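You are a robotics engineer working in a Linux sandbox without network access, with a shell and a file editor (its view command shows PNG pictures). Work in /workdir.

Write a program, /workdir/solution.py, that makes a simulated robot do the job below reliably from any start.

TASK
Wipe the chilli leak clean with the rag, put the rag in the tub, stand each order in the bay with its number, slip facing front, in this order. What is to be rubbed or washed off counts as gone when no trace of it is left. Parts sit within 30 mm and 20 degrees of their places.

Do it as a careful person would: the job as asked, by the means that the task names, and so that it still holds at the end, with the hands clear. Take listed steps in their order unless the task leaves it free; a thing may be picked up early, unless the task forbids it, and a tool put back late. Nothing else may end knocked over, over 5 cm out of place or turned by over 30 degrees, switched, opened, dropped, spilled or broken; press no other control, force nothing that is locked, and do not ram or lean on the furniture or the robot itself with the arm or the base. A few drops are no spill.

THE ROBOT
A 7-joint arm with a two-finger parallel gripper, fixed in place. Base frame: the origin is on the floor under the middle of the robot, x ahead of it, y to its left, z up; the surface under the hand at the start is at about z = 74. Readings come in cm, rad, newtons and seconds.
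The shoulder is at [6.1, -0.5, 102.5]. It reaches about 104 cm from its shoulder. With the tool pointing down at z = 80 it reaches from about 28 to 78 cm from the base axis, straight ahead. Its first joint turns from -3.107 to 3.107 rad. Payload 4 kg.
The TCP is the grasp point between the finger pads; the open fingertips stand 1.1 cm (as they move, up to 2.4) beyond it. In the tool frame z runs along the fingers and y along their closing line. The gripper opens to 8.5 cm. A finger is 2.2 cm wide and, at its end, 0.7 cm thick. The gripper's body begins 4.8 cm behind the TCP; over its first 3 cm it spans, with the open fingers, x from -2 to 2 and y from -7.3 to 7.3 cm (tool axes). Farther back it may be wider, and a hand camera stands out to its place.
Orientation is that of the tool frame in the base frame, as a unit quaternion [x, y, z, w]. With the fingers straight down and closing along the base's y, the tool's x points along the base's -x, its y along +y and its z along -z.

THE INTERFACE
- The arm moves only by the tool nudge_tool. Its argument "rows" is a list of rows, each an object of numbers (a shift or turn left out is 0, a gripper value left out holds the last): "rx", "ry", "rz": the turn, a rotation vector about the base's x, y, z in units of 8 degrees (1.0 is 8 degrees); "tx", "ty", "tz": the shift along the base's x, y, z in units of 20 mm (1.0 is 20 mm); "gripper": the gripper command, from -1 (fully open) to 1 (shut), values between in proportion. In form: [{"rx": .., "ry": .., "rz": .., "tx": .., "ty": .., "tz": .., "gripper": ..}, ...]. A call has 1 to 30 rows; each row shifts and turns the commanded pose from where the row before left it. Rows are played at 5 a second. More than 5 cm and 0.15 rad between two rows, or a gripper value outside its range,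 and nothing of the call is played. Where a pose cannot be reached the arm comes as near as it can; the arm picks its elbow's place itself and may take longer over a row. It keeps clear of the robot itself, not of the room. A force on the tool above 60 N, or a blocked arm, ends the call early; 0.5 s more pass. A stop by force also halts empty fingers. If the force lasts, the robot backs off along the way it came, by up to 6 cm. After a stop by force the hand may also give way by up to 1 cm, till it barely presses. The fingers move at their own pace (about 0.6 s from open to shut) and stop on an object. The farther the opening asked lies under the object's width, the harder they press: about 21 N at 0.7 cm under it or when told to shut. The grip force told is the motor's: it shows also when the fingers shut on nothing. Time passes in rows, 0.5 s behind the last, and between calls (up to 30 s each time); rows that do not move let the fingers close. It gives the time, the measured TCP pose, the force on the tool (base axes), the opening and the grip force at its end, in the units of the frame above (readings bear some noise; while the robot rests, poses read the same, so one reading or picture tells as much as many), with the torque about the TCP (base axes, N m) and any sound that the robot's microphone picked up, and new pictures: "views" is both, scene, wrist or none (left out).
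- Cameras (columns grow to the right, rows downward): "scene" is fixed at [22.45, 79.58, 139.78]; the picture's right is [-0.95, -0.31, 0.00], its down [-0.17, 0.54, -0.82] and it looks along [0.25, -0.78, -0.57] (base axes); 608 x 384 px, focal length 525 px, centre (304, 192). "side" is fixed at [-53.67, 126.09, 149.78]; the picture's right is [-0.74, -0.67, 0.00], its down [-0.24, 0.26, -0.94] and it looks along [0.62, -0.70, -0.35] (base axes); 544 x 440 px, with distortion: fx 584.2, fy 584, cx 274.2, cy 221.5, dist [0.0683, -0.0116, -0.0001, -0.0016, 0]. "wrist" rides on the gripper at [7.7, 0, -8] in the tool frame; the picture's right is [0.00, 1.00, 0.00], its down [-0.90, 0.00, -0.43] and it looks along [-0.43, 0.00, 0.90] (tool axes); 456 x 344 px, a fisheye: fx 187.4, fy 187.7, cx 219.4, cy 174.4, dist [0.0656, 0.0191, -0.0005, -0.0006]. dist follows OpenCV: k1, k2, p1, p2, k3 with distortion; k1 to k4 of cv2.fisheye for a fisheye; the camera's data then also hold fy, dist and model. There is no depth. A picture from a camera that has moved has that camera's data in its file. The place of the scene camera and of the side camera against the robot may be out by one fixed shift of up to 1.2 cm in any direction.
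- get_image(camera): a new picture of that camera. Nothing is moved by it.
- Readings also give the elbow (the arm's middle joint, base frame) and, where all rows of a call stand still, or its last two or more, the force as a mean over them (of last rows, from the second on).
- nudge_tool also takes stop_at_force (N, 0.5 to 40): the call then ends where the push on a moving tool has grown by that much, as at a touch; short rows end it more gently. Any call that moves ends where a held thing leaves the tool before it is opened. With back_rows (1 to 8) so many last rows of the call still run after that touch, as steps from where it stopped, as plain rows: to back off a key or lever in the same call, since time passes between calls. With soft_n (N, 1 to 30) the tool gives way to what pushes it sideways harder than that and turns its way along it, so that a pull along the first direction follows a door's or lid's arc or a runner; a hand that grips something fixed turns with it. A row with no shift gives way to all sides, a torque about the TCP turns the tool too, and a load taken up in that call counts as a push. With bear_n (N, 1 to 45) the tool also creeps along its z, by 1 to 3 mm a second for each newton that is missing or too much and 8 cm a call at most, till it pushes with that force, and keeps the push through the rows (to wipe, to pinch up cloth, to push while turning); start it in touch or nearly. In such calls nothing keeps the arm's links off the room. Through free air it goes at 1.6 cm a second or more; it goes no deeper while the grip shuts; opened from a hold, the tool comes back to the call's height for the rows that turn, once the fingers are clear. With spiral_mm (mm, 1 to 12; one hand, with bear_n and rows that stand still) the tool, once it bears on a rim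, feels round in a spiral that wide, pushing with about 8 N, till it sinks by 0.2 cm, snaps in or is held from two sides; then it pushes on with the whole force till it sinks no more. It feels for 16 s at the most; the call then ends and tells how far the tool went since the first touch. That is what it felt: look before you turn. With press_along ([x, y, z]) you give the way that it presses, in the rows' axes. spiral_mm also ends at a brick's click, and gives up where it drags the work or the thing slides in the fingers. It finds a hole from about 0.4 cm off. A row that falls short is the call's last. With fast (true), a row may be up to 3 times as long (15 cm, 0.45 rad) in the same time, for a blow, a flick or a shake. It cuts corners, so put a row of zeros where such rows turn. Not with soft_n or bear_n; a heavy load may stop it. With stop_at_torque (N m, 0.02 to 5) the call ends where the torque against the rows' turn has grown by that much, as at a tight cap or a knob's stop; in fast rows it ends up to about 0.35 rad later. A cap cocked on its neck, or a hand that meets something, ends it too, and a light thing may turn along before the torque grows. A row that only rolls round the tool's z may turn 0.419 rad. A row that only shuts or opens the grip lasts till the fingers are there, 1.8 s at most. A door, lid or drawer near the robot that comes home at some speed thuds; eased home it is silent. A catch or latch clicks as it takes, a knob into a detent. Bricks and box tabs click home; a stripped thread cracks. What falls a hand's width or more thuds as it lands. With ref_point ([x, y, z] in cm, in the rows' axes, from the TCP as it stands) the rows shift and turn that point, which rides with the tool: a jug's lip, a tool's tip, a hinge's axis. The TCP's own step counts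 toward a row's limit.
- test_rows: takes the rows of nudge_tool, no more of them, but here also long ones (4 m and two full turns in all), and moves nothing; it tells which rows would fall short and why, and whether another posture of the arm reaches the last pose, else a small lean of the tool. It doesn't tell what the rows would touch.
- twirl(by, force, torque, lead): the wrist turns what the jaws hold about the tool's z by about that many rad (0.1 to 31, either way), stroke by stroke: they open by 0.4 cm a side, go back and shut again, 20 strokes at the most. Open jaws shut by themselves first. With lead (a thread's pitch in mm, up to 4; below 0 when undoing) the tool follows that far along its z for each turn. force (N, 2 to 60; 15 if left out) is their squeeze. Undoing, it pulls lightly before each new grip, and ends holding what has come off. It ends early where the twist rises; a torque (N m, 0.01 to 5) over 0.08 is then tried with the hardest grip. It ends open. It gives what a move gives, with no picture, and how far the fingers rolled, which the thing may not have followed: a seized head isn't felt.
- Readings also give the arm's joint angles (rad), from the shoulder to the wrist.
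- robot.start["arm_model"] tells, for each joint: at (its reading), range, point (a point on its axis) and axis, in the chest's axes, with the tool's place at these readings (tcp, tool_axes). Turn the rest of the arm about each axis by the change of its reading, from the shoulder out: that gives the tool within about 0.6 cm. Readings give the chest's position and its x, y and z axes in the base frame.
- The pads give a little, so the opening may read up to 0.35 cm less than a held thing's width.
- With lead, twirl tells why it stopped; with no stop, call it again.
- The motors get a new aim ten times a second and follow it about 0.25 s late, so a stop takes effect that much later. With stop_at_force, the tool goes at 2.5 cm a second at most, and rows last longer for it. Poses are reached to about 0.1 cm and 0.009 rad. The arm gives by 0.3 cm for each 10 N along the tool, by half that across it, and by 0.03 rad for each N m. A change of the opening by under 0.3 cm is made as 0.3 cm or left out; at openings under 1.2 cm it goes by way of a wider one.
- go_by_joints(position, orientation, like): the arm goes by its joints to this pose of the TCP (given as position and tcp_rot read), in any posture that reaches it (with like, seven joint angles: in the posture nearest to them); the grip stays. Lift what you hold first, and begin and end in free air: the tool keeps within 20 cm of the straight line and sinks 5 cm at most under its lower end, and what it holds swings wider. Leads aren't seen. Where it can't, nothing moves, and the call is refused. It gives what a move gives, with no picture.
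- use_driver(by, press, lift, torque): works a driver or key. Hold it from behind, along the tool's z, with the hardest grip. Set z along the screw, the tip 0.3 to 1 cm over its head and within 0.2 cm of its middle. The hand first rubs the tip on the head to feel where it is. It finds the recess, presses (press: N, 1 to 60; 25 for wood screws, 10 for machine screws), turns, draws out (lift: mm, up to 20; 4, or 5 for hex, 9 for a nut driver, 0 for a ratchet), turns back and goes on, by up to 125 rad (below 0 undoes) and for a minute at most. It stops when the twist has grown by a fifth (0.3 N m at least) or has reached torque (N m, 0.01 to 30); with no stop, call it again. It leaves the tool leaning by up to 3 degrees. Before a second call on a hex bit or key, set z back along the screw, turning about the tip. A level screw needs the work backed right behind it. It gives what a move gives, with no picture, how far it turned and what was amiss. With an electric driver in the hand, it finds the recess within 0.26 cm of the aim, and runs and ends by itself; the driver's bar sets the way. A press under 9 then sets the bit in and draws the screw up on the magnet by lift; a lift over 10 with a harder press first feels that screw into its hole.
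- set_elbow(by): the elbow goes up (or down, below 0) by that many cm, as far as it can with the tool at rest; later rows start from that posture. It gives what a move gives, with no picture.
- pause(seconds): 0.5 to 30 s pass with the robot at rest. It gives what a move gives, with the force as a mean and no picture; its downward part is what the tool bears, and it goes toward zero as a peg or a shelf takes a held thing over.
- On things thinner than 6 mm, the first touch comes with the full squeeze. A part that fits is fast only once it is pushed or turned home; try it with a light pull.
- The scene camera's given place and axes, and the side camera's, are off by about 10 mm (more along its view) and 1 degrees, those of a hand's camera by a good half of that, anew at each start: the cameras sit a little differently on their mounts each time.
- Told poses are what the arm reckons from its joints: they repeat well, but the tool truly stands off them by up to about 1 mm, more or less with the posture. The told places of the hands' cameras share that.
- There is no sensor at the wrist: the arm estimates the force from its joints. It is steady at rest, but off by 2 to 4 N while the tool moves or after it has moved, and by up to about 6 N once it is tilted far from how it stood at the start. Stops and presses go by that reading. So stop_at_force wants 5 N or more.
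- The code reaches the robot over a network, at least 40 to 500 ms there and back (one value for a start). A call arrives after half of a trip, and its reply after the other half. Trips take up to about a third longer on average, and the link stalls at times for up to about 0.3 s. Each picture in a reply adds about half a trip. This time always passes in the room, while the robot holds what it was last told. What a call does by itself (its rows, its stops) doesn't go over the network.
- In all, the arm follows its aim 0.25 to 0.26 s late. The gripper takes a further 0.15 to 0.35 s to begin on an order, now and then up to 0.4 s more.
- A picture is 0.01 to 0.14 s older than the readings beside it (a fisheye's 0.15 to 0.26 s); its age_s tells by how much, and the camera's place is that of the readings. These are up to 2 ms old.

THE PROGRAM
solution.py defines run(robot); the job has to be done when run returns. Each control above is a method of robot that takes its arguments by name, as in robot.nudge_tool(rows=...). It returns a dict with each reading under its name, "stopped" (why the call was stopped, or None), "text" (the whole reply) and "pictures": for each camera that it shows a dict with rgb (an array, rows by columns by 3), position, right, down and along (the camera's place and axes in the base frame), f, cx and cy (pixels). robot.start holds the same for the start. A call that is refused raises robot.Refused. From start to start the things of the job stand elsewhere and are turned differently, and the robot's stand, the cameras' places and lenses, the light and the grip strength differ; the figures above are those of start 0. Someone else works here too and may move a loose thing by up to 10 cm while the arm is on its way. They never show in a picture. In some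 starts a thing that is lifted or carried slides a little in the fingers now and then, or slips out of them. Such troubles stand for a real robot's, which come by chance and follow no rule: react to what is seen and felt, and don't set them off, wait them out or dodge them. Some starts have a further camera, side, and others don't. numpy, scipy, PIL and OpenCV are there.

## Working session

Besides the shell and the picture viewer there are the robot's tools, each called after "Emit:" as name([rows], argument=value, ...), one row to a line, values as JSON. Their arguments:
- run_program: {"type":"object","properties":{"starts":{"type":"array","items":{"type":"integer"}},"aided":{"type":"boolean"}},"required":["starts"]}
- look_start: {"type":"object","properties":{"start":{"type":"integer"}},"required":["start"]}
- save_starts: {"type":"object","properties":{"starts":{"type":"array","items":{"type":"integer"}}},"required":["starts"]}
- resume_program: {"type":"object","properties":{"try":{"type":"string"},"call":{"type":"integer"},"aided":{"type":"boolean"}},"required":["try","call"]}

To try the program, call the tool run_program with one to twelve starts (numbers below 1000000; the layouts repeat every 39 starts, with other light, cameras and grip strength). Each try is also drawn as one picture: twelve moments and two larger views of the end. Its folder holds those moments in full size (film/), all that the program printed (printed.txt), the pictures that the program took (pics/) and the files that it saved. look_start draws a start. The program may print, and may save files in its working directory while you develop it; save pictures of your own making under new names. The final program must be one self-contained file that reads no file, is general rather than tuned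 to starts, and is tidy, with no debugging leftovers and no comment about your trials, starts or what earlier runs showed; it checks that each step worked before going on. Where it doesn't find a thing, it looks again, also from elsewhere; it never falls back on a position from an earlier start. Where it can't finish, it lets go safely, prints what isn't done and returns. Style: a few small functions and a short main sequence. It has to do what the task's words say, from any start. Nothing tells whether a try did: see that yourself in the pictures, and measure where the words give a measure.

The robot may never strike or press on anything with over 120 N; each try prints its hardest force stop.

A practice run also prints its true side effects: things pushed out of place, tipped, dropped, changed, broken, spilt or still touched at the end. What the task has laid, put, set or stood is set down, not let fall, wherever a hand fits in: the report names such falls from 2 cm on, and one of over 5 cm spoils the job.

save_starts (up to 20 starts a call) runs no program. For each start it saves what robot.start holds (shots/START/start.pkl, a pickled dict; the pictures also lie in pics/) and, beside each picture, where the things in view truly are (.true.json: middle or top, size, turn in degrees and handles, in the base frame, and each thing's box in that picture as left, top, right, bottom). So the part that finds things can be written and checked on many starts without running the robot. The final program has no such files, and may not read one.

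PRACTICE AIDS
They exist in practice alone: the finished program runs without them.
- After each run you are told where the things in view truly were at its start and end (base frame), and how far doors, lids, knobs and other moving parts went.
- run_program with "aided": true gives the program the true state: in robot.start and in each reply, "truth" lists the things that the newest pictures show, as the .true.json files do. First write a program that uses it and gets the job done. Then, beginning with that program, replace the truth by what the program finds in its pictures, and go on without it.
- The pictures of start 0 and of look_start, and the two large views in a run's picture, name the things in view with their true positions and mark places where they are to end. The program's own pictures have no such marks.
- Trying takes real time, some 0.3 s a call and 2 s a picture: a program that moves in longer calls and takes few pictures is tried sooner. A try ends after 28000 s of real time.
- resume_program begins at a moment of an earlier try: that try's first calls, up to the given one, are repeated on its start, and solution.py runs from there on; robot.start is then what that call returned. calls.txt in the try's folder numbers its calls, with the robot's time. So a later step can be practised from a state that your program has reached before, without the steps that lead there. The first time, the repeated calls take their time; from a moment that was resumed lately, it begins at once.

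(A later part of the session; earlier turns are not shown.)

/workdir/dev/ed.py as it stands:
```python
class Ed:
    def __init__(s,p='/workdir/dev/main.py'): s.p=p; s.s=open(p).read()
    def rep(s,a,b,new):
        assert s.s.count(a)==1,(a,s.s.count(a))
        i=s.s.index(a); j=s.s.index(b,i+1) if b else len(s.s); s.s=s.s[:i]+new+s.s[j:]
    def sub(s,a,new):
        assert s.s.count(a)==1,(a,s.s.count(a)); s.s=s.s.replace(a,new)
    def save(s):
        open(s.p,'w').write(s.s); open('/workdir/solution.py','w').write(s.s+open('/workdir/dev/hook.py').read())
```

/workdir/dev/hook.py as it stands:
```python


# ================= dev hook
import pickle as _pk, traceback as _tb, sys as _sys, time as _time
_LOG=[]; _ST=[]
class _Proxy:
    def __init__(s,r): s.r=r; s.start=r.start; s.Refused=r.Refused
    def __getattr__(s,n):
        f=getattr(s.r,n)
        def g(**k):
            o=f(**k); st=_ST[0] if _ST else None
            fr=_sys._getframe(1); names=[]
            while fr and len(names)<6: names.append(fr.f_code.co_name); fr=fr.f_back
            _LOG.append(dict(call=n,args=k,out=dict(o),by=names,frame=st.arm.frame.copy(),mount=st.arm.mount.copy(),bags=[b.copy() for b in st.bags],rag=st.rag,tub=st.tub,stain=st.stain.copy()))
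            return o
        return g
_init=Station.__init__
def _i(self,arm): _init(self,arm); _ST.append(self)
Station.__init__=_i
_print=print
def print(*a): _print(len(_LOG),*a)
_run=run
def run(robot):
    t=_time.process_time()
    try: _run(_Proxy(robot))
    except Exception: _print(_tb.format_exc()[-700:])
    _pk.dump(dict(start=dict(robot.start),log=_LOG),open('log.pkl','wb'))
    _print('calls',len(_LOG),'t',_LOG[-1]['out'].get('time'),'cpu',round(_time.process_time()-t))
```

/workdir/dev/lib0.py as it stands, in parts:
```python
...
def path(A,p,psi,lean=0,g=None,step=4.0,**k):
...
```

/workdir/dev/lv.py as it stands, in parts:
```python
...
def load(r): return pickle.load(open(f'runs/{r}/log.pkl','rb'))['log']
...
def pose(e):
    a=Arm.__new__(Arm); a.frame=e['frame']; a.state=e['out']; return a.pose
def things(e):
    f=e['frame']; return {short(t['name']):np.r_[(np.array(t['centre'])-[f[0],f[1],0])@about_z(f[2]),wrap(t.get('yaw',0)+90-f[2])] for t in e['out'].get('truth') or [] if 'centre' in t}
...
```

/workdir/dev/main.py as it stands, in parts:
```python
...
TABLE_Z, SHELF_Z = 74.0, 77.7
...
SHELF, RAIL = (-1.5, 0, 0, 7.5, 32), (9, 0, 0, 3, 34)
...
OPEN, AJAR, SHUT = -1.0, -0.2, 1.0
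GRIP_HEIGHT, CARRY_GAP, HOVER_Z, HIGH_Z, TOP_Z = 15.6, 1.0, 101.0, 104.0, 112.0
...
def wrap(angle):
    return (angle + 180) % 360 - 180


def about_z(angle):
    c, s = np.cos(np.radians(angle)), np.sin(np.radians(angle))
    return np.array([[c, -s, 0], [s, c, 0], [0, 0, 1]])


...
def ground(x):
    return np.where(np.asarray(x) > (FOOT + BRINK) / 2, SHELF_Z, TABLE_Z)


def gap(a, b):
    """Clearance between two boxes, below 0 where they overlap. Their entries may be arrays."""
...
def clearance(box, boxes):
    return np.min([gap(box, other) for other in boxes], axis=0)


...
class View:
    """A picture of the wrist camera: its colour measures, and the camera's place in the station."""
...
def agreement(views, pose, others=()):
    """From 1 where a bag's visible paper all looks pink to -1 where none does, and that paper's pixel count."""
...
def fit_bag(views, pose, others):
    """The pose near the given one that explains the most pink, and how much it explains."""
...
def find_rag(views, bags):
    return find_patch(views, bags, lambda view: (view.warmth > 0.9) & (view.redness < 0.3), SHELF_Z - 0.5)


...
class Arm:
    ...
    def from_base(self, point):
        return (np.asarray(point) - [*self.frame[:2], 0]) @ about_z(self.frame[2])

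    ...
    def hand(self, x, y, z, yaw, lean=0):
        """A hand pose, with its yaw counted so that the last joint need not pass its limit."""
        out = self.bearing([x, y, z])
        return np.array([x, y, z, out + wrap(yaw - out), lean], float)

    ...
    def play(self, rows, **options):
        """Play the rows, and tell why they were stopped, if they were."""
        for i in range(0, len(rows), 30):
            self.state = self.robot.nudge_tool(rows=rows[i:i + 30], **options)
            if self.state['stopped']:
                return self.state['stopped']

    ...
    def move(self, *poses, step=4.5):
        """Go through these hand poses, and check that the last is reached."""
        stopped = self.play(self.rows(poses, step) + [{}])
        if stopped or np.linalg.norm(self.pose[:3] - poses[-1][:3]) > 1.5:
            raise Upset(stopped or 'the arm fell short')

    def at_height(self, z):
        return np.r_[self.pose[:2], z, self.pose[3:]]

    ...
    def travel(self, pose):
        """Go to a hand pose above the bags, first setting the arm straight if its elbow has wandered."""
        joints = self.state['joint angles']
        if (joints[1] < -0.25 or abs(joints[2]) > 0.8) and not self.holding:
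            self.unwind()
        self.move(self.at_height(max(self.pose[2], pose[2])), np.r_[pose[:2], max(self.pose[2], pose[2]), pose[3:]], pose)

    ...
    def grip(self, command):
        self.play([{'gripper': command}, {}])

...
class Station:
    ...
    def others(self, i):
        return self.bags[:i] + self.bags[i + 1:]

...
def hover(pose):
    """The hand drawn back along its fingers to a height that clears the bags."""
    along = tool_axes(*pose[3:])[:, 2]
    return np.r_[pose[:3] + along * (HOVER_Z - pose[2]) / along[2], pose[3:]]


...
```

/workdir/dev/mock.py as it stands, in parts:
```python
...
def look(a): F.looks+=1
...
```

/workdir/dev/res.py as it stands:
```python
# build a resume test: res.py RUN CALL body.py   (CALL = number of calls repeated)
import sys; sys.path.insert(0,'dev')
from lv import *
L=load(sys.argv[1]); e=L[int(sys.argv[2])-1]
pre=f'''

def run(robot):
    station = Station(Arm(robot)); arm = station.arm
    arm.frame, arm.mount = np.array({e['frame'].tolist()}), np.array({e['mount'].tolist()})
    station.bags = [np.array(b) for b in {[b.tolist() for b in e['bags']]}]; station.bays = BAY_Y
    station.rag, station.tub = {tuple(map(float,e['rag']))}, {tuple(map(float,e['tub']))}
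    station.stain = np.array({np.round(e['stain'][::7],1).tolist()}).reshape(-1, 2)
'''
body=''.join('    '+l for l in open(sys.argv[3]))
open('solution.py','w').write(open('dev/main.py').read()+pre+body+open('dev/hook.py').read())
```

```bash
cd /workdir; python3 dev/lv.py 011_start4 110 120 | sed -E 's/ q [-0-9. ]+ w / w /; s/in row.*chan.?//' | cut -c1-150; cat > dev/rf.py <<'E'
# accuracy of the single-view refit and margins of check
import sys,glob; sys.path.insert(0,'dev')
from lv import *
E=[];C=[]
for d in sorted(glob.glob(f'runs/{sys.argv[1]}*')):
    L=load(d[5:])
    for i,e in enumerate(L):
        if e['call']!='get_image' or 'look_over' in e['by'] or not e['bags']: continue
        held=L[i-1]['out'].get('finger_force',0)>5
        v=View(e['out']['pictures']['wrist'],e['frame'],e['mount'],held); B=L[i+1]['bags'] if i+1<len(L) and 0 else e['bags']; T=things(e)
        for k,b in enumerate(B):
            s,n=agreement([v],b,B[:k]+B[k+1:])
            if n>1200: C.append((s,d,i,k))
        if 'carry_bag' in e['by']:
            hp=pose(L[i-1]); k=int(np.argmin([np.hypot(*(b[:2]-hp[:2])) for b in B])); f=fit_bag([v],B[k],B[:k]+B[k+1:])[0]; t=T[str(11+k)]
            E.append((*(f[:2]-t[:2]),wrap(f[2]-t[3]),*(B[k][:2]-t[:2]),wrap(B[k][2]-t[3])))
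            if np.hypot(*E[-1][:2])>.7 or abs(E[-1][2])>6: print(d,i,11+k,np.array(E[-1]),hp)
E=np.array(E); np.set_printoptions(precision=2); print(len(E),E.mean(0),E.std(0),abs(E).max(0)); print([(round(c[0],2),*c[1:]) for c in sorted(C)[:4]],len(C))
E
python3 dev/rf.py 011
```

```text
110 move<travel<carry_bag<sort_bags 6 [ -1.3  23.  101.1  89.8  11.6] w 5.08 F [ 1 -1  0]  
112 feel<carry_bag<sort_bags 16 [-1.2 24.3 93.3 90.2 10.2] w 5.08 F [ 0 -1  0]  
113 grip<carry_bag<sort_bags 2 [-1.3 24.3 93.3 90.2  9.9] w 0.8 F [0 0 0]  
114 move<carry_bag<sort_bags 2 [-1.3 24.4 94.3 90.3 10.1] w 0.93 F [ 0  0 -2]   13[-1.3 25.2 87.6  0.9]
115 move<carry_bag<sort_bags 19 [ 0.  -0.  94.3 90.3  9.7] w 0.85 F [ 1 -1 -3]   13[-0.1  0.8 87.5 -0.1]
116 feel<lower<carry_bag<sort_bags 3 [ 0.  -0.  94.1 90.3  9.7] w 0.85 F [ 1 -1 -2]  
117 grip<carry_bag<sort_bags 2 [ 0.  -0.  94.1 90.3 10. ] w 5.08 F [-1 -1 -2]   13[ 0.   1.6 86.8 -1.1]
118 move<carry_bag<sort_bags 5 [  0.   -1.5 100.9  89.7   9.8] w 5.08 F [ 0 -1  0]  
120 grip<let_go<<module> 2 [  0.   -1.5 100.9  89.7   9.8] w 5.08 F [ 0 -1  0]  
runs/011_start7 120 11 [ 0.2  0.7  2.5 -0.1 -0.3 -0. ] [-16.9  -3.6 101.   89.6   0.2]
162 [-0.01  0.06  0.95  0.06 -0.02  0.35] [0.21 0.3  1.24 0.18 0.32 0.75] [0.48 0.69 4.55 1.   1.58 3.08]
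[(np.float64(0.22), 'runs/011_start2', 61, 0), (np.float64(0.24), 'runs/011_start1', 59, 4), (np.float64(0.26), 'runs/011_start4', 119, 2), (np.float64(0.29), 'runs/011_start9', 153, 4)] 770
```

```bash
cd /workdir; cat > /tmp/e.py <<'E'
import sys; sys.path.insert(0,'dev')
from ed import Ed
e=Ed()
e.sub("room = clearance(box, [RAIL, *map(footprint, station.others(i))])\n    over_table = clearance(box, [SHELF, station.tub, station.rag])","room = clearance(box, [RAIL, *station.obstacles(i)])\n    over_table = gap(box, SHELF)")
e.sub("[SHELF, station.tub, station.rag, *keep_free, *map(footprint, station.others(i))]","[SHELF, *keep_free, *station.obstacles(i)]")
e.sub("    def check(self, view):","""    def obstacles(self, i):
        return [self.tub, self.rag, *map(footprint, self.others(i))]

    def check(self, view):""")
e.sub("""as soon as that is free, those on the shelf first.""","""as soon as that is free: those on the shelf first, and outer bays before inner ones.""")
e.sub("key=lambda i: -ground(station.bags[i][0]))","key=lambda i: (-ground(station.bags[i][0]), -abs(station.bays[i])))")
e.sub("""    arm.grip(OPEN)
    arm.move(arm.at_height(HIGH_Z), step=3)
    station.rag = find_rag([arm.look()], station.bags)
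""","""    arm.knead(SHUT, OPEN)
    arm.move(arm.at_height(HIGH_Z), step=3)
    station.rag = find_rag([arm.look()], station.bags)
""")
e.sub("    arm.play([{'gripper': float(g)} for g in np.r_[[OPEN] * 3, np.linspace(OPEN, SHUT, 8), [SHUT] * 3]], bear_n=12)\n","    arm.knead(OPEN, SHUT)\n")
e.sub("    def unwind(",'''    def knead(self, start, end):
        """Work the fingers while they bear on cloth: shutting gathers it up, and opening spreads it."""
        self.play([{'gripper': float(g)} for g in np.r_[[start] * 3, np.linspace(start, end, 8), [end] * 4]], bear_n=12)

    def unwind(''')
e.save()
E
python3 /tmp/e.py; python3 dev/mock.py | awk '{print $2,$4}' | sort | uniq -c | tr '\n' ';'
```

```text
      2 8 0.5;      3 8 0.6;      2 8 0.7;      3 8 0.8;      2 8 0.9;      7 8 1.0;     20 8 1.3;
```

Emit:
run_program(starts=[10,12,13,14,15,16,17,18,19,20,21,22], aided=true)

```text
start 10: the program ran to its end; ended at 324 s after 168 calls; force stops 0; side effects: none; picture: runs/014_start10/film.png
truly, at the start (base frame, cm): rag middle [37.0, 37.1, 75.2], its own corners [[32.5, 43.6, 74.3], [32.0, 42.5, 74.9], [29.8, 42.0, 74.3], [31.2, 43.1, 75.8]], 31% lying open; chilli leak middle [54.4, 16.2, 77.8], turned -90.0 degrees; tub top [36.8, -6.5, 74.4], turned -90.0 degrees; order eleven bag middle [57.1, 3.8, 86.8], turned -88.0 degrees; order twelve bag middle [56.0, -10.0, 86.8], turned -95.0 degrees; order thirteen bag middle [54.9, 37.6, 86.8], turned -168.0 degrees; order fourteen bag middle [56.4, 15.4, 86.8], turned -96.0 degrees; order fifteen bag middle [56.0, 27.5, 86.8], turned -85.0 degrees; tub middle [36.8, -6.5, 75.8], turned -90.0 degrees
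truly, at the end (base frame, cm): rag middle [36.7, -7.9, 76.7], its own corners [[39.3, -13.8, 75.3], [38.8, -13.4, 76.6], [40.5, -14.0, 75.2], [40.5, -14.4, 77.6]], 21% lying open; chilli leak middle [54.4, 16.2, 77.8], turned -90.0 degrees; tub top [36.8, -6.5, 74.4], turned -90.0 degrees; order eleven bag middle [56.2, 40.1, 86.8], turned -90.0 degrees; order twelve bag middle [55.9, 27.8, 86.8], turned -90.0 degrees; order thirteen bag middle [56.2, 14.3, 86.8], turned -90.0 degrees; order fourteen bag middle [56.1, 2.5, 86.8], turned -90.0 degrees; order fifteen bag middle [56.1, -10.1, 86.8], turned -90.0 degrees; tub middle [36.8, -6.5, 75.8], turned -90.0 degrees
calls 168 t None cpu 9

start 12: the program ran to its end; ended at 596 s after 262 calls; force stops 0; side effects: none; picture: runs/014_start12/film.png
truly, at the start (base frame, cm): rag middle [42.0, 17.1, 75.2], its own corners [[37.5, 23.6, 74.3], [37.0, 22.5, 74.9], [34.8, 22.0, 74.3], [36.2, 23.1, 75.8]], 31% lying open; chilli leak middle [59.4, -3.8, 77.8], turned -90.0 degrees; tub top [41.8, -26.5, 74.4], turned -90.0 degrees; order eleven bag middle [58.7, -15.6, 86.8], turned 166.0 degrees; order twelve bag middle [59.9, -30.5, 86.8], turned -100.0 degrees; order thirteen bag middle [58.5, 21.5, 86.8], turned 129.0 degrees; order fourteen bag middle [59.1, -3.4, 86.8], turned 19.0 degrees; order fifteen bag middle [61.8, 8.9, 86.8], turned -89.0 degrees; tub middle [41.8, -26.5, 75.8], turned -90.0 degrees
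truly, at the end (base frame, cm): rag middle [41.6, -27.4, 76.9], its own corners [[42.3, -33.5, 74.7], [43.7, -33.2, 75.4], [45.8, -32.8, 74.7], [44.9, -33.1, 76.0]], 18% lying open; tub top [41.8, -26.5, 74.4], turned -90.0 degrees; order eleven bag middle [61.1, 20.0, 86.8], turned -90.0 degrees; order twelve bag middle [61.0, 7.7, 86.8], turned -90.0 degrees; order thirteen bag middle [61.2, -4.4, 86.8], turned -90.0 degrees; order fourteen bag middle [61.2, -17.6, 86.8], turned -90.0 degrees; order fifteen bag middle [61.3, -29.8, 86.8], turned -90.0 degrees
112 Looking again: a bag stands too near the stain
calls 262 t None cpu 13

start 13: the program ran to its end; ended at 376 s after 186 calls; force stops 0; side effects: none; picture: runs/014_start13/film.png
truly, at the start (base frame, cm): rag middle [52.0, 22.1, 75.2], its own corners [[47.5, 28.6, 74.3], [47.0, 27.5, 74.9], [44.8, 27.0, 74.3], [46.2, 28.1, 75.8]], 31% lying open; chilli leak middle [69.4, 1.2, 77.8], turned -90.0 degrees; tub top [51.8, -21.5, 74.4], turned -90.0 degrees; order eleven bag middle [71.0, -12.5, 86.8], turned -86.0 degrees; order twelve bag middle [70.5, -24.1, 86.8], turned -93.0 degrees; order thirteen bag middle [71.9, 25.6, 86.8], turned -88.0 degrees; order fourteen bag middle [71.0, -0.6, 86.8], turned -93.0 degrees; order fifteen bag middle [70.5, 13.2, 86.8], turned -88.0 degrees
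truly, at the end (base frame, cm): rag middle [52.3, -22.5, 76.9], its own corners [[54.2, -28.4, 74.7], [54.6, -28.2, 75.2], [57.0, -27.3, 74.7], [55.5, -28.6, 75.8]], 21% lying open; chilli leak middle [69.4, 1.2, 77.8], turned -90.0 degrees; tub top [51.8, -21.5, 74.4], turned -90.0 degrees; order eleven bag middle [71.4, 25.0, 86.8], turned -90.0 degrees; order twelve bag middle [71.0, 12.7, 86.8], turned -90.0 degrees; order thirteen bag middle [71.1, -0.2, 86.8], turned -90.0 degrees; order fourteen bag middle [71.3, -12.5, 86.8], turned -90.0 degrees; order fifteen bag middle [71.2, -25.5, 86.8], turned -90.0 degrees
95 Looking again: stopped in row 4: the held thing left the tool; the commanded pose is now the measured one
calls 186 t None cpu 11

start 14: the program ran to its end; ended at 344 s after 168 calls; force stops 0; side effects: none; picture: runs/014_start14/film.png
truly, at the start (base frame, cm): rag middle [47.0, 32.1, 75.2], its own corners [[42.5, 38.6, 74.3], [42.0, 37.4, 74.9], [39.8, 36.9, 74.3], [41.2, 38.1, 75.8]], 31% lying open; chilli leak middle [64.4, 11.2, 77.8], turned -90.0 degrees; tub top [46.8, -11.5, 74.4], turned -90.0 degrees; order eleven bag middle [65.6, -6.6, 86.8], turned -84.0 degrees; order twelve bag middle [66.5, -19.1, 86.8], turned -82.0 degrees; order thirteen bag middle [66.7, 34.3, 86.8], turned -90.0 degrees; order fourteen bag middle [66.5, 9.0, 86.8], turned -94.0 degrees; order fifteen bag middle [65.2, 22.5, 86.8], turned -88.0 degrees; tub middle [46.8, -11.5, 75.8], turned -90.0 degrees
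truly, at the end (base frame, cm): rag middle [46.9, -13.3, 77.1], its own corners [[48.1, -19.6, 74.9], [50.2, -18.6, 75.4], [51.4, -18.1, 74.7], [51.7, -18.9, 77.5]], 20% lying open; chilli leak middle [64.4, 11.2, 77.8], turned -90.0 degrees; tub top [46.8, -11.5, 74.4], turned -90.0 degrees; order eleven bag middle [66.3, 35.5, 86.8], turned -91.0 degrees; order twelve bag middle [66.1, 22.8, 86.8], turned -90.0 degrees; order thirteen bag middle [66.0, 9.8, 86.8], turned -90.0 degrees; order fourteen bag middle [65.8, -2.6, 86.8], turned -90.0 degrees; order fifteen bag middle [66.1, -15.0, 86.8], turned -90.0 degrees; tub middle [46.8, -11.5, 75.8], turned -90.0 degrees
calls 168 t None cpu 9

start 15: the program ran to its end; ended at 482 s after 217 calls; force stops 0; side effects: none; picture: runs/014_start15/film.png
truly, at the start (base frame, cm): rag middle [48.8, -10.6, 75.2], its own corners [[50.2, -2.8, 74.3], [49.1, -3.2, 74.9], [47.2, -2.0, 74.3], [49.0, -2.2, 75.8]], 31% lying open; chilli leak middle [46.4, -37.6, 77.8], turned -135.0 degrees; tub top [17.9, -41.2, 74.4], turned -135.0 degrees; order eleven bag middle [38.7, -46.7, 86.8], turned -136.0 degrees; order twelve bag middle [31.8, -55.4, 86.8], turned 135.0 degrees; order thirteen bag middle [64.3, -21.9, 86.8], turned -132.0 degrees; order fourteen bag middle [47.9, -39.1, 86.8], turned -143.0 degrees; order fifteen bag middle [56.3, -30.3, 86.8], turned -128.0 degrees; cleaner bottle middle [64.7, 24.4, 81.0], turned -45.0 degrees
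truly, at the end (base frame, cm): rag middle [17.0, -42.7, 77.1], its own corners [[12.6, -47.2, 74.7], [14.3, -48.8, 75.9], [14.7, -48.6, 74.7], [14.8, -49.8, 77.4]], 19% lying open; chilli leak middle [46.4, -37.6, 77.8], turned -135.0 degrees; tub top [17.9, -41.2, 74.4], turned -135.0 degrees; order eleven bag middle [64.5, -21.7, 86.8], turned -135.0 degrees; order twelve bag middle [56.1, -30.5, 86.8], turned -136.0 degrees; order thirteen bag middle [46.6, -39.7, 86.8], turned -135.0 degrees; order fourteen bag middle [37.9, -48.7, 86.8], turned -135.0 degrees; order fifteen bag middle [29.3, -57.5, 86.8], turned -135.0 degrees
45 Looking again: order 11 has shifted
137 Looking again: order 12 has shifted
calls 217 t None cpu 14

start 16: the program ran to its end; ended at 432 s after 220 calls; force stops 0; side effects: none; picture: runs/014_start16/film.png
truly, at the start (base frame, cm): rag middle [42.0, 22.1, 75.2], its own corners [[37.5, 28.6, 74.3], [37.0, 27.5, 74.9], [34.8, 27.0, 74.3], [36.2, 28.1, 75.8]], 31% lying open; chilli leak middle [59.4, 1.2, 77.8], turned -90.0 degrees; tub top [41.8, -21.5, 74.4], turned -90.0 degrees; order eleven bag middle [61.6, -11.6, 86.8], turned 92.0 degrees; order twelve bag middle [58.3, -22.2, 86.8], turned -179.0 degrees; order thirteen bag middle [59.6, 25.1, 86.8], turned -86.0 degrees; order fourteen bag middle [59.3, 1.7, 86.8], turned 165.0 degrees; order fifteen bag middle [61.0, 12.5, 86.8], turned -85.0 degrees; tub middle [41.8, -21.5, 75.8], turned -90.0 degrees
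truly, at the end (base frame, cm): rag middle [42.5, -22.4, 76.9], its own corners [[43.2, -28.7, 74.7], [43.8, -28.1, 74.7], [46.3, -27.6, 74.7], [46.0, -28.5, 75.9]], 18% lying open; chilli leak middle [59.4, 1.2, 77.8], turned -90.0 degrees; tub top [41.8, -21.5, 74.4], turned -90.0 degrees; order eleven bag middle [61.1, 25.1, 86.8], turned -90.0 degrees; order twelve bag middle [61.3, 12.5, 86.8], turned -90.0 degrees; order thirteen bag middle [61.2, -0.1, 86.8], turned -90.0 degrees; order fourteen bag middle [61.2, -12.6, 86.8], turned -90.0 degrees; order fifteen bag middle [61.2, -25.0, 86.8], turned -90.0 degrees
41 Looking again: stopped in row 29: the held thing left the tool; the commanded pose is now the measured one
151 Looking again: stopped in row 18: the held thing left the tool; the commanded pose is now the measured one
calls 220 t None cpu 14

start 17: the program ran to its end; ended at 396 s after 170 calls; force stops 0; side effects: none; picture: runs/014_start17/film.png
truly, at the start (base frame, cm): rag middle [42.0, 22.1, 75.2], its own corners [[37.5, 28.6, 74.3], [37.0, 27.5, 74.9], [34.8, 27.0, 74.3], [36.2, 28.1, 75.8]], 31% lying open; chilli leak middle [59.4, 1.2, 77.8], turned -90.0 degrees; tub top [41.8, -21.5, 74.4], turned -90.0 degrees; order eleven bag middle [61.1, -13.1, 86.8], turned -95.0 degrees; order twelve bag middle [59.4, -24.1, 86.8], turned 6.0 degrees; order thirteen bag middle [61.8, 25.0, 86.8], turned -89.0 degrees; order fourteen bag middle [58.3, -0.1, 86.8], turned -32.0 degrees; order fifteen bag middle [61.1, 11.9, 86.8], turned -85.0 degrees; tub middle [41.8, -21.5, 75.8], turned -90.0 degrees
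truly, at the end (base frame, cm): rag middle [42.6, -23.4, 76.9], its own corners [[41.9, -29.7, 74.7], [43.0, -29.0, 74.9], [45.6, -29.1, 74.7], [47.1, -29.4, 76.0]], 19% lying open; tub top [41.8, -21.5, 74.4], turned -90.0 degrees; order eleven bag middle [61.2, 24.6, 86.8], turned -90.0 degrees; order twelve bag middle [61.3, 12.7, 86.8], turned -90.0 degrees; order thirteen bag middle [61.2, 0.0, 86.8], turned -90.0 degrees; order fourteen bag middle [61.3, -12.5, 86.8], turned -90.0 degrees; order fifteen bag middle [61.3, -25.1, 86.8], turned -90.0 degrees
calls 170 t None cpu 9

start 18: the program ran to its end; ended at 383 s after 196 calls; force stops 0; side effects: none; picture: runs/014_start18/film.png
truly, at the start (base frame, cm): rag middle [42.0, 32.1, 75.2], its own corners [[37.5, 38.6, 74.3], [37.0, 37.4, 74.9], [34.8, 36.9, 74.3], [36.2, 38.1, 75.8]], 31% lying open; chilli leak middle [59.4, 11.2, 77.8], turned -90.0 degrees; tub top [41.8, -11.5, 74.4], turned -90.0 degrees; order eleven bag middle [59.6, -4.8, 86.8], turned 167.0 degrees; order twelve bag middle [59.3, -14.9, 86.8], turned -173.0 degrees; order thirteen bag middle [59.0, 36.9, 86.8], turned -92.0 degrees; order fourteen bag middle [60.3, 6.5, 86.8], turned -100.0 degrees; order fifteen bag middle [61.0, 25.2, 86.8], turned -10.0 degrees; tub middle [41.8, -11.5, 75.8], turned -90.0 degrees
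truly, at the end (base frame, cm): rag middle [42.5, -12.4, 76.6], its own corners [[44.2, -18.2, 75.2], [44.4, -17.7, 74.7], [47.5, -17.1, 74.7], [46.4, -19.2, 75.9]], 22% lying open; chilli leak middle [59.4, 11.2, 77.8], turned -90.0 degrees; tub top [41.8, -11.5, 74.4], turned -90.0 degrees; order eleven bag middle [61.1, 35.2, 86.8], turned -90.0 degrees; order twelve bag middle [61.1, 22.3, 86.8], turned -90.0 degrees; order thirteen bag middle [61.2, 9.9, 86.8], turned -90.0 degrees; order fourteen bag middle [61.2, -2.6, 86.8], turned -90.0 degrees; order fifteen bag middle [61.2, -14.9, 86.8], turned -90.0 degrees; tub middle [41.8, -11.5, 75.8], turned -90.0 degrees
26 Looking again: stopped in row 8: the held thing left the tool; the commanded pose is now the measured one
calls 196 t None cpu 12

start 19: the program ran to its end; ended at 327 s after 169 calls; force stops 0; side effects: none; picture: runs/014_start19/film.png
truly, at the start (base frame, cm): rag middle [42.0, 22.1, 75.2], its own corners [[37.5, 28.6, 74.3], [37.0, 27.5, 74.9], [34.8, 27.0, 74.3], [36.2, 28.1, 75.8]], 31% lying open; chilli leak middle [59.4, 1.2, 77.8], turned -90.0 degrees; tub top [41.8, -21.5, 74.4], turned -90.0 degrees; order eleven bag middle [61.4, -12.8, 86.8], turned -89.0 degrees; order twelve bag middle [61.7, -24.7, 86.8], turned 101.0 degrees; order thirteen bag middle [58.8, 25.4, 86.8], turned -134.0 degrees; order fourteen bag middle [61.0, -0.7, 86.8], turned -88.0 degrees; order fifteen bag middle [61.0, 12.5, 86.8], turned -85.0 degrees; tub middle [41.8, -21.5, 75.8], turned -90.0 degrees
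truly, at the end (base frame, cm): rag middle [42.9, -22.2, 76.8], its own corners [[44.1, -28.2, 74.7], [45.4, -27.7, 75.3], [45.4, -27.7, 74.7], [48.3, -27.6, 76.0]], 20% lying open; chilli leak middle [59.4, 1.2, 77.8], turned -90.0 degrees; tub top [41.8, -21.5, 74.4], turned -90.0 degrees; order eleven bag middle [61.2, 24.9, 86.8], turned -90.0 degrees; order twelve bag middle [61.3, 12.7, 86.8], turned -90.0 degrees; order thirteen bag middle [61.3, -0.4, 86.8], turned -90.0 degrees; order fourteen bag middle [61.3, -12.9, 86.8], turned -90.0 degrees; order fifteen bag middle [61.2, -25.3, 86.8], turned -90.0 degrees
calls 169 t None cpu 9

start 20: the program ran to its end; ended at 402 s after 199 calls; force stops 0; side effects: none; picture: runs/014_start20/film.png
truly, at the start (base frame, cm): rag middle [42.0, 32.1, 75.2], its own corners [[37.5, 38.6, 74.3], [37.0, 37.5, 74.9], [34.8, 37.0, 74.3], [36.2, 38.1, 75.8]], 31% lying open; chilli leak middle [59.4, 11.2, 77.8], turned -90.0 degrees; tub top [41.8, -11.5, 74.4], turned -90.0 degrees; order eleven bag middle [58.4, -1.5, 86.8], turned -165.0 degrees; order twelve bag middle [62.0, -17.0, 86.8], turned 111.0 degrees; order thirteen bag middle [61.6, 34.3, 86.8], turned -83.0 degrees; order fourteen bag middle [61.0, 10.0, 86.8], turned -93.0 degrees; order fifteen bag middle [60.2, 22.1, 86.8], turned -88.0 degrees; tub middle [41.8, -11.5, 75.8], turned -90.0 degrees
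truly, at the end (base frame, cm): rag middle [42.3, -12.4, 76.5], its own corners [[45.5, -17.9, 74.7], [45.4, -18.1, 75.4], [47.5, -17.0, 74.7], [46.3, -18.3, 75.9]], 22% lying open; tub top [41.8, -11.5, 74.4], turned -90.0 degrees; order eleven bag middle [61.2, 35.1, 86.8], turned -90.0 degrees; order twelve bag middle [61.2, 22.7, 86.8], turned -91.0 degrees; order thirteen bag middle [61.1, 9.9, 86.8], turned -90.0 degrees; order fourteen bag middle [61.1, -2.4, 86.8], turned -90.0 degrees; order fifteen bag middle [61.2, -15.2, 86.8], turned -90.0 degrees; tub middle [41.8, -11.5, 75.8], turned -90.0 degrees
45 Looking again: order 11 has shifted
calls 199 t None cpu 11

start 21: the program ran to its end; ended at 377 s after 168 calls; force stops 0; side effects: none; picture: runs/014_start21/film.png
truly, at the start (base frame, cm): rag middle [47.0, 32.1, 75.2], its own corners [[42.5, 38.6, 74.3], [42.0, 37.5, 74.9], [39.8, 37.0, 74.3], [41.2, 38.1, 75.8]], 31% lying open; chilli leak middle [64.4, 11.2, 77.8], turned -90.0 degrees; tub top [46.8, -11.5, 74.4], turned -90.0 degrees; order eleven bag middle [66.3, -2.0, 86.8], turned -86.0 degrees; order twelve bag middle [66.0, -15.0, 86.8], turned -95.0 degrees; order thirteen bag middle [62.2, 34.8, 86.8], turned -104.0 degrees; order fourteen bag middle [66.7, 10.7, 86.8], turned -94.0 degrees; order fifteen bag middle [66.0, 22.5, 86.8], turned -85.0 degrees; tub middle [46.8, -11.5, 75.8], turned -90.0 degrees
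truly, at the end (base frame, cm): rag middle [47.5, -12.5, 76.5], its own corners [[49.0, -19.0, 74.7], [50.5, -17.7, 74.7], [52.1, -16.5, 74.7], [53.3, -18.4, 77.1]], 24% lying open; chilli leak middle [64.4, 11.2, 77.8], turned -90.0 degrees; tub top [46.8, -11.5, 74.4], turned -90.0 degrees; order eleven bag middle [66.2, 35.5, 86.8], turned -90.0 degrees; order twelve bag middle [66.3, 22.2, 86.8], turned -90.0 degrees; order thirteen bag middle [66.3, 10.0, 86.8], turned -90.0 degrees; order fourteen bag middle [66.1, -2.3, 86.8], turned -90.0 degrees; order fifteen bag middle [66.2, -14.9, 86.8], turned -90.0 degrees; tub middle [46.8, -11.5, 75.8], turned -90.0 degrees
calls 168 t None cpu 9

start 22: the program ran to its end; ended at 339 s after 169 calls; force stops 0; side effects: none; picture: runs/014_start22/film.png
truly, at the start (base frame, cm): rag middle [42.0, 27.1, 75.2], its own corners [[37.5, 33.6, 74.3], [37.0, 32.4, 74.9], [34.8, 31.9, 74.3], [36.2, 33.1, 75.8]], 31% lying open; chilli leak middle [59.4, 6.2, 77.8], turned -90.0 degrees; tub top [41.8, -16.5, 74.4], turned -90.0 degrees; order eleven bag middle [60.8, -6.6, 86.8], turned -81.0 degrees; order twelve bag middle [61.0, -21.6, 86.8], turned 82.0 degrees; order thirteen bag middle [58.7, 28.6, 86.8], turned 24.0 degrees; order fourteen bag middle [61.0, 5.0, 86.8], turned -93.0 degrees; order fifteen bag middle [59.4, 16.2, 86.8], turned 24.0 degrees; tub middle [41.8, -16.5, 75.8], turned -90.0 degrees
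truly, at the end (base frame, cm): rag middle [41.8, -16.2, 76.7], its own corners [[43.7, -19.8, 74.7], [46.0, -20.5, 75.9], [48.4, -19.8, 75.1], [47.5, -21.8, 76.7]], 22% lying open; chilli leak middle [59.4, 6.2, 77.8], turned -90.0 degrees; tub top [41.8, -16.5, 74.4], turned -90.0 degrees; order eleven bag middle [61.2, 30.1, 86.8], turned -90.0 degrees; order twelve bag middle [60.9, 17.8, 86.8], turned -89.0 degrees; order thirteen bag middle [61.1, 5.6, 86.8], turned -90.0 degrees; order fourteen bag middle [61.3, -7.5, 86.8], turned -90.0 degrees; order fifteen bag middle [61.3, -19.4, 86.8], turned -90.0 degrees
calls 169 t None cpu 9
```

```bash
cd /workdir; python3 dev/ev.py 014 | cut -c1-420; f(){ echo $1; python3 dev/lv.py $1 $2 $3 | sed -E 's/ q [-0-9. ]+ w / w /; s/in row.*chan.?//' | cut -c1-170; }; f 014_start13 92 96; f 014_start16 39 41; f 014_start16 149 151; f 014_start18 24 26; f 014_start15 38 44;  f 014_start20 38 44; python3 - <<'E'
import sys; sys.path.insert(0,'dev')
from lv import *
L=load('014_start12'); n=-1
for i,e in enumerate(L):
    if len(e['stain'])!=n and len(e['stain']): n=len(e['stain']); print(i,n,e['stain'].min(0),e['stain'].max(0))
E
```

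```text
014_start10 rubs 2 rag [-0.1 -1.4]
014_start12 rubs 5 rag [-0.2 -0.9] 144:11 in hand[-6.9 -0.9  0. ] w0.73
014_start13 rubs 2 rag [ 0.5 -1. ] 94:in row 4: the held thing left the tool; the commande
014_start14 rubs 2 rag [ 0.1 -1.8] 26:14 in hand[ 0.1  0.4 -0.4] w0.6 125:11 in hand[ 0.1  1.  -0.2] w0.8
014_start15 rubs 2 rag [ 0.4 -1.7] 41:11 in hand[0.  2.6 0.4] w0.4
014_start16 rubs 2 rag [ 0.7 -0.9] 40:11~[-21.2  20.7  -4.7  98. ] 40:in row 29: the held thing left the tool; the command 150:in row 18: the held thing left the tool; the command
014_start17 rubs 2 rag [ 0.8 -1.9]
014_start18 rubs 2 rag [ 0.7 -0.9] 25:in row 8: the held thing left the tool; the commande 153:11 in hand[ 0.   0.5 -0.5] w0.68
014_start19 rubs 2 rag [ 1.1 -0.7]
014_start20 rubs 2 rag [ 0.5 -0.9]
014_start21 rubs 2 rag [ 0.7 -1. ]
014_start22 rubs 2 rag [0.  0.3]
014_start13
92 feel<lower<lay_rag<stow_rag 17 [-19.2 -21.3  79.3 -89.9  -0.2] w 1.77 F [2 2 0]  rag[-18.8 -22.   77.1  90. ]
93 knead<lay_rag<stow_rag 15 [-19.  -21.3  75.5 -90.   -0.2] w 8.64 F [ 1  4 12]   rag[-18.9 -22.6  76.9  90. ]
94 move<lay_rag<stow_rag 11 [-19.3 -21.4  83.5 -90.    0.1] w 8.51 F [ 1  3 -2] in row 4: the held thing left the too 
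95 grip<let_go<<module> 2 [-19.3 -21.4  83.5 -90.    0.2] w 5.11 F [ 2  3 -3]  
96 rise<let_go<<module> 7 [-19.3 -21.3 104.  -90.    0.1] w 5.11 F [ 0  1 -1]  
014_start16
39 move<carry_bag<park_bag<make_room 2 [  0.8 -11.6  94.3 -87.1  -0. ] w 0.76 F [ 0 -1 -2]   11[   0.7  -11.6   87.8 -177.1]
40 move<carry_bag<park_bag<make_room 30 [-27.8   8.1  90.6  32.1   0.3] w 0.0 F [-1 -1 -1] in row 29: the held thing left the to  11[-20.4   9.1  83.1 -79.1]
41 grip<let_go<<module> 2 [-27.8   8.1  90.6  32.2   0.1] w 5.16 F [-1 -1 -1]  
014_start16
149 move<carry_bag<sort_bags 2 [-17.   -3.5  90.6  90.1  -0.2] w 0.8 F [-2 -1 -2]   11[-17.   -3.6  84.   -0. ]
150 move<carry_bag<sort_bags 23 [-8.6 25.  94.3 90.1  0.2] w 0.0 F [-2 -1 -1] in row 18: the held thing left the to  11[-13.5  24.   83.1  11. ]
151 grip<let_go<<module> 2 [-8.5 25.  94.3 90.1  0.2] w 5.16 F [-3 -1  0]  
014_start18
24 move<carry_bag<park_bag<make_room 3 [-0.8 -3.2 94.3 81.   0. ] w 0.76 F [ 2  0 -3]   14[-0.8 -3.4 87.8 -9. ]
25 move<carry_bag<park_bag<make_room 15 [-13.5  -2.   92.9  90.2   0.1] w 0.0 F [1 0 1] in row 8: the held thing left the too  14[-13.5   1.6  83.1 -11. ]
26 grip<let_go<<module> 2 [-13.5  -2.   92.9  90.2   0.1] w 5.16 F [1 0 2]  
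014_start15
38 grip<carry_bag<park_bag<make_room 2 [ -0.7 -10.4  93.3 -89.    0.1] w 0.68 F [-2  0  0]   11[ -0.8 -10.7  86.8   1. ]
39 move<carry_bag<park_bag<make_room 2 [ -0.7 -10.5  94.3 -89.5   0.1] w 0.68 F [-2  1 -3]   11[ -0.7 -10.8  87.8  -0. ]
40 move<carry_bag<park_bag<make_room 13 [-17.   -3.   90.6 -89.6  -0.1] w 0.4 F [-1  1 -2]   11[-17.   -0.5  83.7  -0. ]
41 feel<lower<carry_bag<park_bag 3 [-17.   -3.   90.5 -89.6  -0.2] w 0.4 F [-1  1  0]  
42 grip<carry_bag<park_bag<make_room 2 [-17.   -3.   90.5 -89.8  -0.2] w 5.11 F [0 1 0]   11[-17.   -1.3  83.1  -0. ]
43 move<carry_bag<park_bag<make_room 7 [-17.   -3.  101.  -89.8   0.1] w 5.11 F [-1 -1  0]  
014_start20
38 grip<carry_bag<park_bag<make_room 2 [ -2.4 -11.4  93.3  17.2   0.1] w 0.72 F [0 0 0]   11[ -2.5 -11.6  86.8 -72.9]
39 move<carry_bag<park_bag<make_room 3 [ -2.4 -11.5  94.3  17.2  -0.1] w 0.88 F [ 0  0 -2]   11[ -1.8 -11.4  87.5 -72.9]
40 move<carry_bag<park_bag<make_room 26 [-25.    8.   90.6  89.9  -0.2] w 0.84 F [ 1  0 -2]   11[-24.9   8.5  83.8   0.1]
41 feel<lower<carry_bag<park_bag 3 [-25.1   8.1  90.2  89.9  -0.2] w 0.8 F [ 2  0 -2]  
42 grip<carry_bag<park_bag<make_room 2 [-25.    8.1  90.2  89.9   0. ] w 5.12 F [ 2 -1  0]   11[-25.1   9.3  83.1   1.1]
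43 move<carry_bag<park_bag<make_room 7 [-24.9   8.  101.   89.9  -0.3] w 5.12 F [0 0 0]  
34 792 [-4.8 -3.2] [1.2 4.8]
51 1595 [-4.8 -3.2] [1.6 5.8]
66 2371 [-5.  -3.4] [1.6 5.8]
85 2422 [-5.  -3.4] [ 4.2 11.2]
98 2428 [-5.  -3.4] [ 4.4 13.8]
112 2434 [-5.  -3.4] [ 4.6 15.2]
```

```bash
cd /workdir; python3 - <<'E'
import sys,glob,pickle; sys.path.insert(0,'dev')
from lv import *
for d in sorted(glob.glob('runs/01[014]*')):
    D=pickle.load(open(d+'/log.pkl','rb')); first={}
    for i,o in enumerate([D['start']]+[e['out'] for e in D['log'][:21]]):
        for t in o.get('truth') or []:
            if 'centre' in t:
                c=np.array(t['centre']); first.setdefault(t['name'],c)
                if np.linalg.norm(c-first[t['name']])>.5: print(d,i,t['name'],c-first[t['name']]); first[t['name']]=c
E
python3 - <<'E'
import sys; sys.path.insert(0,'/workdir/dev')
import os; os.chdir('/workdir')
from lv import *
from PIL import Image
L=load('014_start12'); ims=[]
for i in [i for i in range(80,99) if L[i]['call']=='get_image'][:3]:
    e=L[i]; v=View(e['out']['pictures']['wrist'],e['frame'],e['mount'],True); im=v.picture['rgb'].copy(); im2=im.copy()
    im2[~v.known]//=3; im2[(v.redness>.1)&(v.warmth>-.1)]=(0,255,0); ims.append(np.vstack([im[:240],im2[:240]]))
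Image.fromarray(np.hstack(ims)).save('/tmp/o.png')
E
```

```text
(no output)
```

View /tmp/o.png

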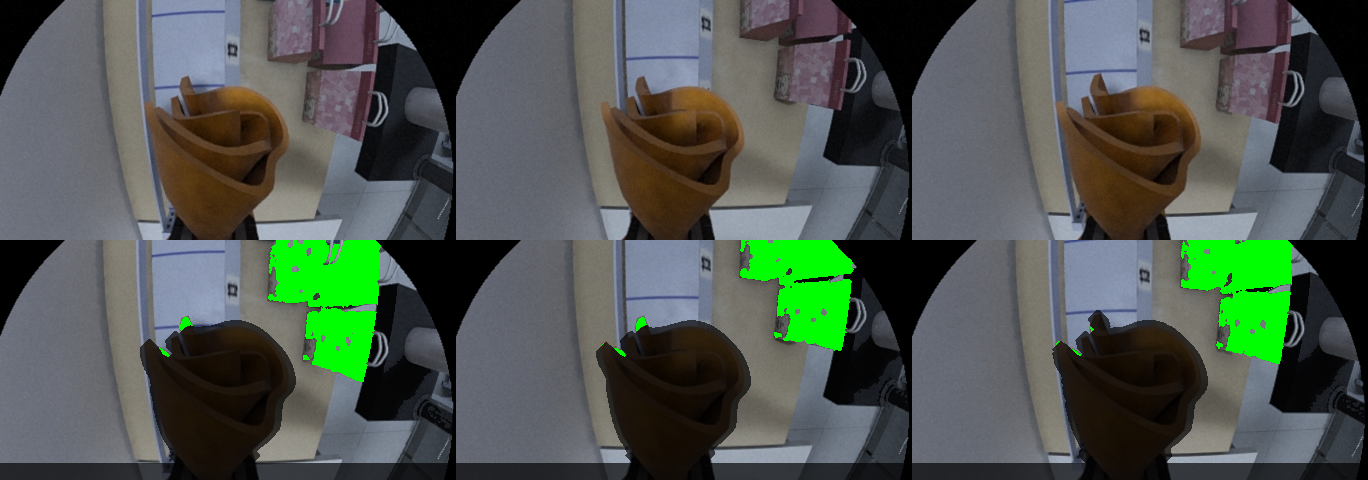

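```bash
cd /workdir; cat > /tmp/b.py <<'E'
def where():
    o = robot.get_image(camera='wrist'); o2 = robot.get_image(camera='scene')
    t = [t for t in o['truth'] + o2['truth'] if 'thirteen' in t['name']][0]
    p = arm.from_base(t['centre'])
    return np.array([p[0], p[1], wrap(t['yaw'] + 90 - arm.frame[2])]), t['tilt'], p[2]
for x, yaw in TRIALS:
    bag, tilt, z = where()
    arm.grip(AJAR)
    side = 90 if abs(wrap(bag[2] + 90)) < 130 else -90
    take = arm.hand(*bag[:2], ground(bag[0]) + GRIP_HEIGHT, bag[2] + side)
    arm.travel(hover(take)); arm.move(take, step=1.5); arm.grip(SHUT)
    arm.move(arm.at_height(SHELF_Z + GRIP_HEIGHT + 1))
    arm.move(arm.hand(min(x, bag[0]), 4, SHELF_Z + GRIP_HEIGHT + 1, take[3]), arm.hand(-12, 4, SHELF_Z + GRIP_HEIGHT + 1, yaw + side), arm.hand(x, 4, SHELF_Z + GRIP_HEIGHT + 1, yaw + side), step=2)
    arm.play([{'gripper': -1}, {}, {}, {}, {}]); arm.move(arm.at_height(104)); robot.pause(seconds=1)
    bag, tilt, z = where(); print(x, yaw, '->', bag.round(1), tilt, round(z, 1))
    if tilt > 8: break
E
sed -i '1i TRIALS = [(-11, 0), (-10, 0), (-9, 0), (-8, 0), (-7, 0), (-6.3, 0), (-10, 45), (-8, 45), (-7, 45), (-12, 90), (-10, 90), (-8, 90)]' /tmp/b.py; python3 dev/res.py 014_start19 169 /tmp/b.py
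```

```text
(no output)
```

Emit:
resume_program(try="014_start19", call=169, aided=true)

```text
start 19: the program ran to its end; ended at 391 s after 52 calls; force stops 0; side effects: none; picture: runs/015_start19/film.png
truly, at the start (base frame, cm): rag middle [42.0, 22.1, 75.2], its own corners [[37.5, 28.6, 74.3], [37.0, 27.5, 74.9], [34.8, 27.0, 74.3], [36.2, 28.1, 75.8]], 31% lying open; chilli leak middle [59.4, 1.2, 77.8], turned -90.0 degrees; tub top [41.8, -21.5, 74.4], turned -90.0 degrees; order eleven bag middle [61.4, -12.8, 86.8], turned -89.0 degrees; order twelve bag middle [61.7, -24.7, 86.8], turned 101.0 degrees; order thirteen bag middle [58.8, 25.4, 86.8], turned -134.0 degrees; order fourteen bag middle [61.0, -0.7, 86.8], turned -88.0 degrees; order fifteen bag middle [61.0, 12.5, 86.8], turned -85.0 degrees; tub middle [41.8, -21.5, 75.8], turned -90.0 degrees
truly, at the end (base frame, cm): rag middle [42.9, -22.2, 76.8], its own corners [[44.1, -28.2, 74.7], [45.4, -27.7, 75.3], [45.4, -27.7, 74.7], [48.3, -27.6, 76.0]], 20% lying open; chilli leak middle [59.4, 1.2, 77.8], turned -90.0 degrees; tub top [41.8, -21.5, 74.4], turned -90.0 degrees; order eleven bag middle [61.2, 24.9, 86.8], turned -90.0 degrees; order twelve bag middle [61.3, 12.7, 86.8], turned -90.0 degrees; order thirteen bag middle [40.0, 4.3, 76.8], turned -88.0 degrees; order fourteen bag middle [61.3, -12.9, 86.8], turned -90.0 degrees; order fifteen bag middle [61.2, -25.3, 86.8], turned -90.0 degrees; tub middle [41.8, -21.5, 75.8], turned -90.0 degrees
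13 -11 0 -> [-12.1   4.4  -0. ] 0 83.1
26 -10 0 -> [-12.4   4.1  -4. ] 0 83.1
39 -9 0 -> [-13.3   4.   -3. ] 0 83.1
52 -8 0 -> [-21.2   4.2   2. ] 90 76.8
calls 52 t None cpu 0
```

```bash
cd /workdir; python3 - <<'E'
import sys; sys.path.insert(0,'dev')
from lv import *
from PIL import Image
L=load('015_start19')
a=L[-2]['out']['pictures']['wrist']['rgb']; b=L[-1]['out']['pictures']['scene']['rgb']
print([t for t in L[-1]['out']['truth'] if 'thirteen' in t['name']], L[-3]['out']['text'][-200:])
Image.fromarray(np.hstack([cv2.resize(a[20:260,80:360],None,fx=2.5,fy=2.5),cv2.resize(b[130:370,120:360],None,fx=2.5,fy=2.5)])).save('/tmp/o.png')
print([e['out']['text'] for e in L[-6:-3] if 'hud' in e['out']['text'] or 'sound' in e['out']['text']][:1])
E
```

```text
[{'name': 'order thirteen bag', 'centre': [40.0, 4.3, 76.8], 'size': [9.6, 5.6, 18.1], 'yaw': -88.0, 'tilt': 90, 'foot_top_z': [74.0, 79.6]}] : 0.1
joint angles: [-0.091, 0.424, -0.276, 1.354, 0.115, 1.382, 1.384]
elbow: [23.01, -2.1, 140.89]
chest position: [0.0, -0.0, 102.49]
chest axes: [[1.0, 0.0, 0.0], [0.0, 1.0, 0.0], [0.0, 0.0, 1.0]]
[]
```

View /tmp/o.png

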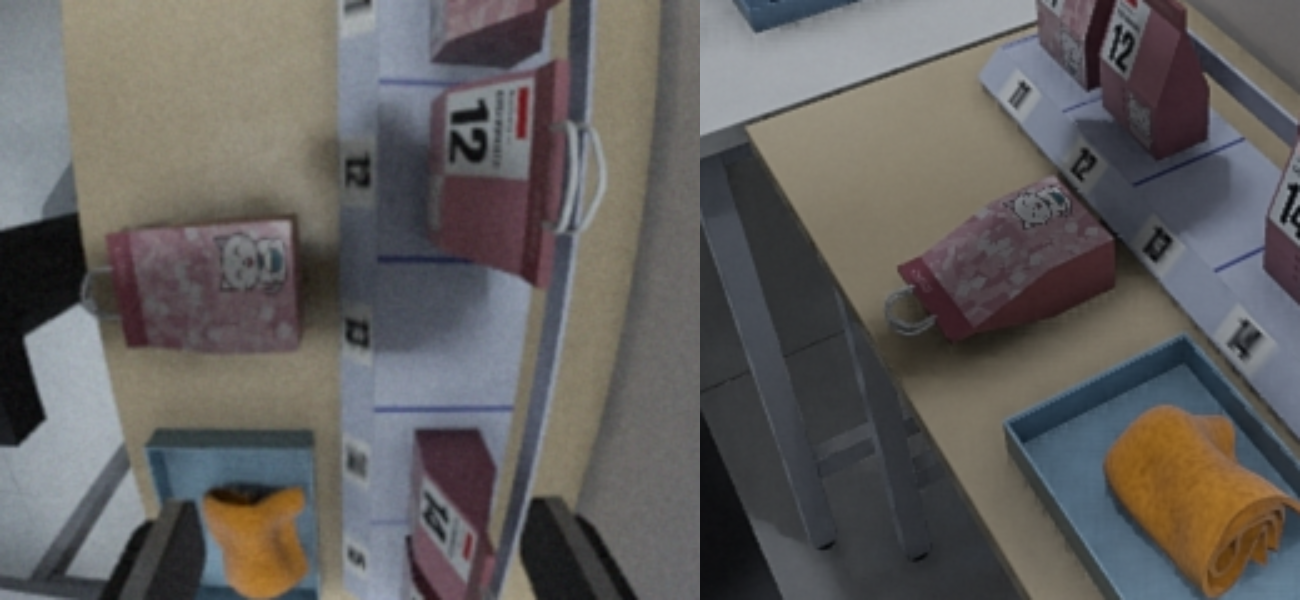

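```bash
cd /workdir; cat > /tmp/b.py <<'E'
def where(tag):
    o = robot.get_image(camera='wrist'); o2 = robot.get_image(camera='scene')
    t = [t for t in o['truth'] + o2['truth'] if 'thirteen' in t['name']][0]
    p = arm.from_base(t['centre'])
    print(tag, p.round(1), t['yaw'], t['tilt'], arm.pose.round(1), arm.state['grip_width'], np.round(arm.state['contact_force']))
    return p
c = where('lying')
p = c + about_z(2) @ [-7.5, 0, 0]
arm.grip(-0.6)
take = arm.hand(p[0], p[1], 78.2, 2)
arm.travel(hover(take)); arm.move(take, step=2); arm.grip(SHUT); where('pinched')
for a in (30, 55, 80, 99):
    arm.move(arm.hand(-16 - 16.8 * np.cos(np.radians(a)) * min(1, a / 45), p[1], 75.5 + 16.8 * np.sin(np.radians(a)), 2) if a > 30 else arm.at_height(84), step=1); where(a)
arm.grip(-0.6); arm.move(arm.at_height(104)); where('end')
E
python3 dev/res.py 015_start19 52 /tmp/b.py; tail -2 runs/015_start19/calls.txt
```

```text
220 391.1 s get_image
221 391.2 s get_image
```

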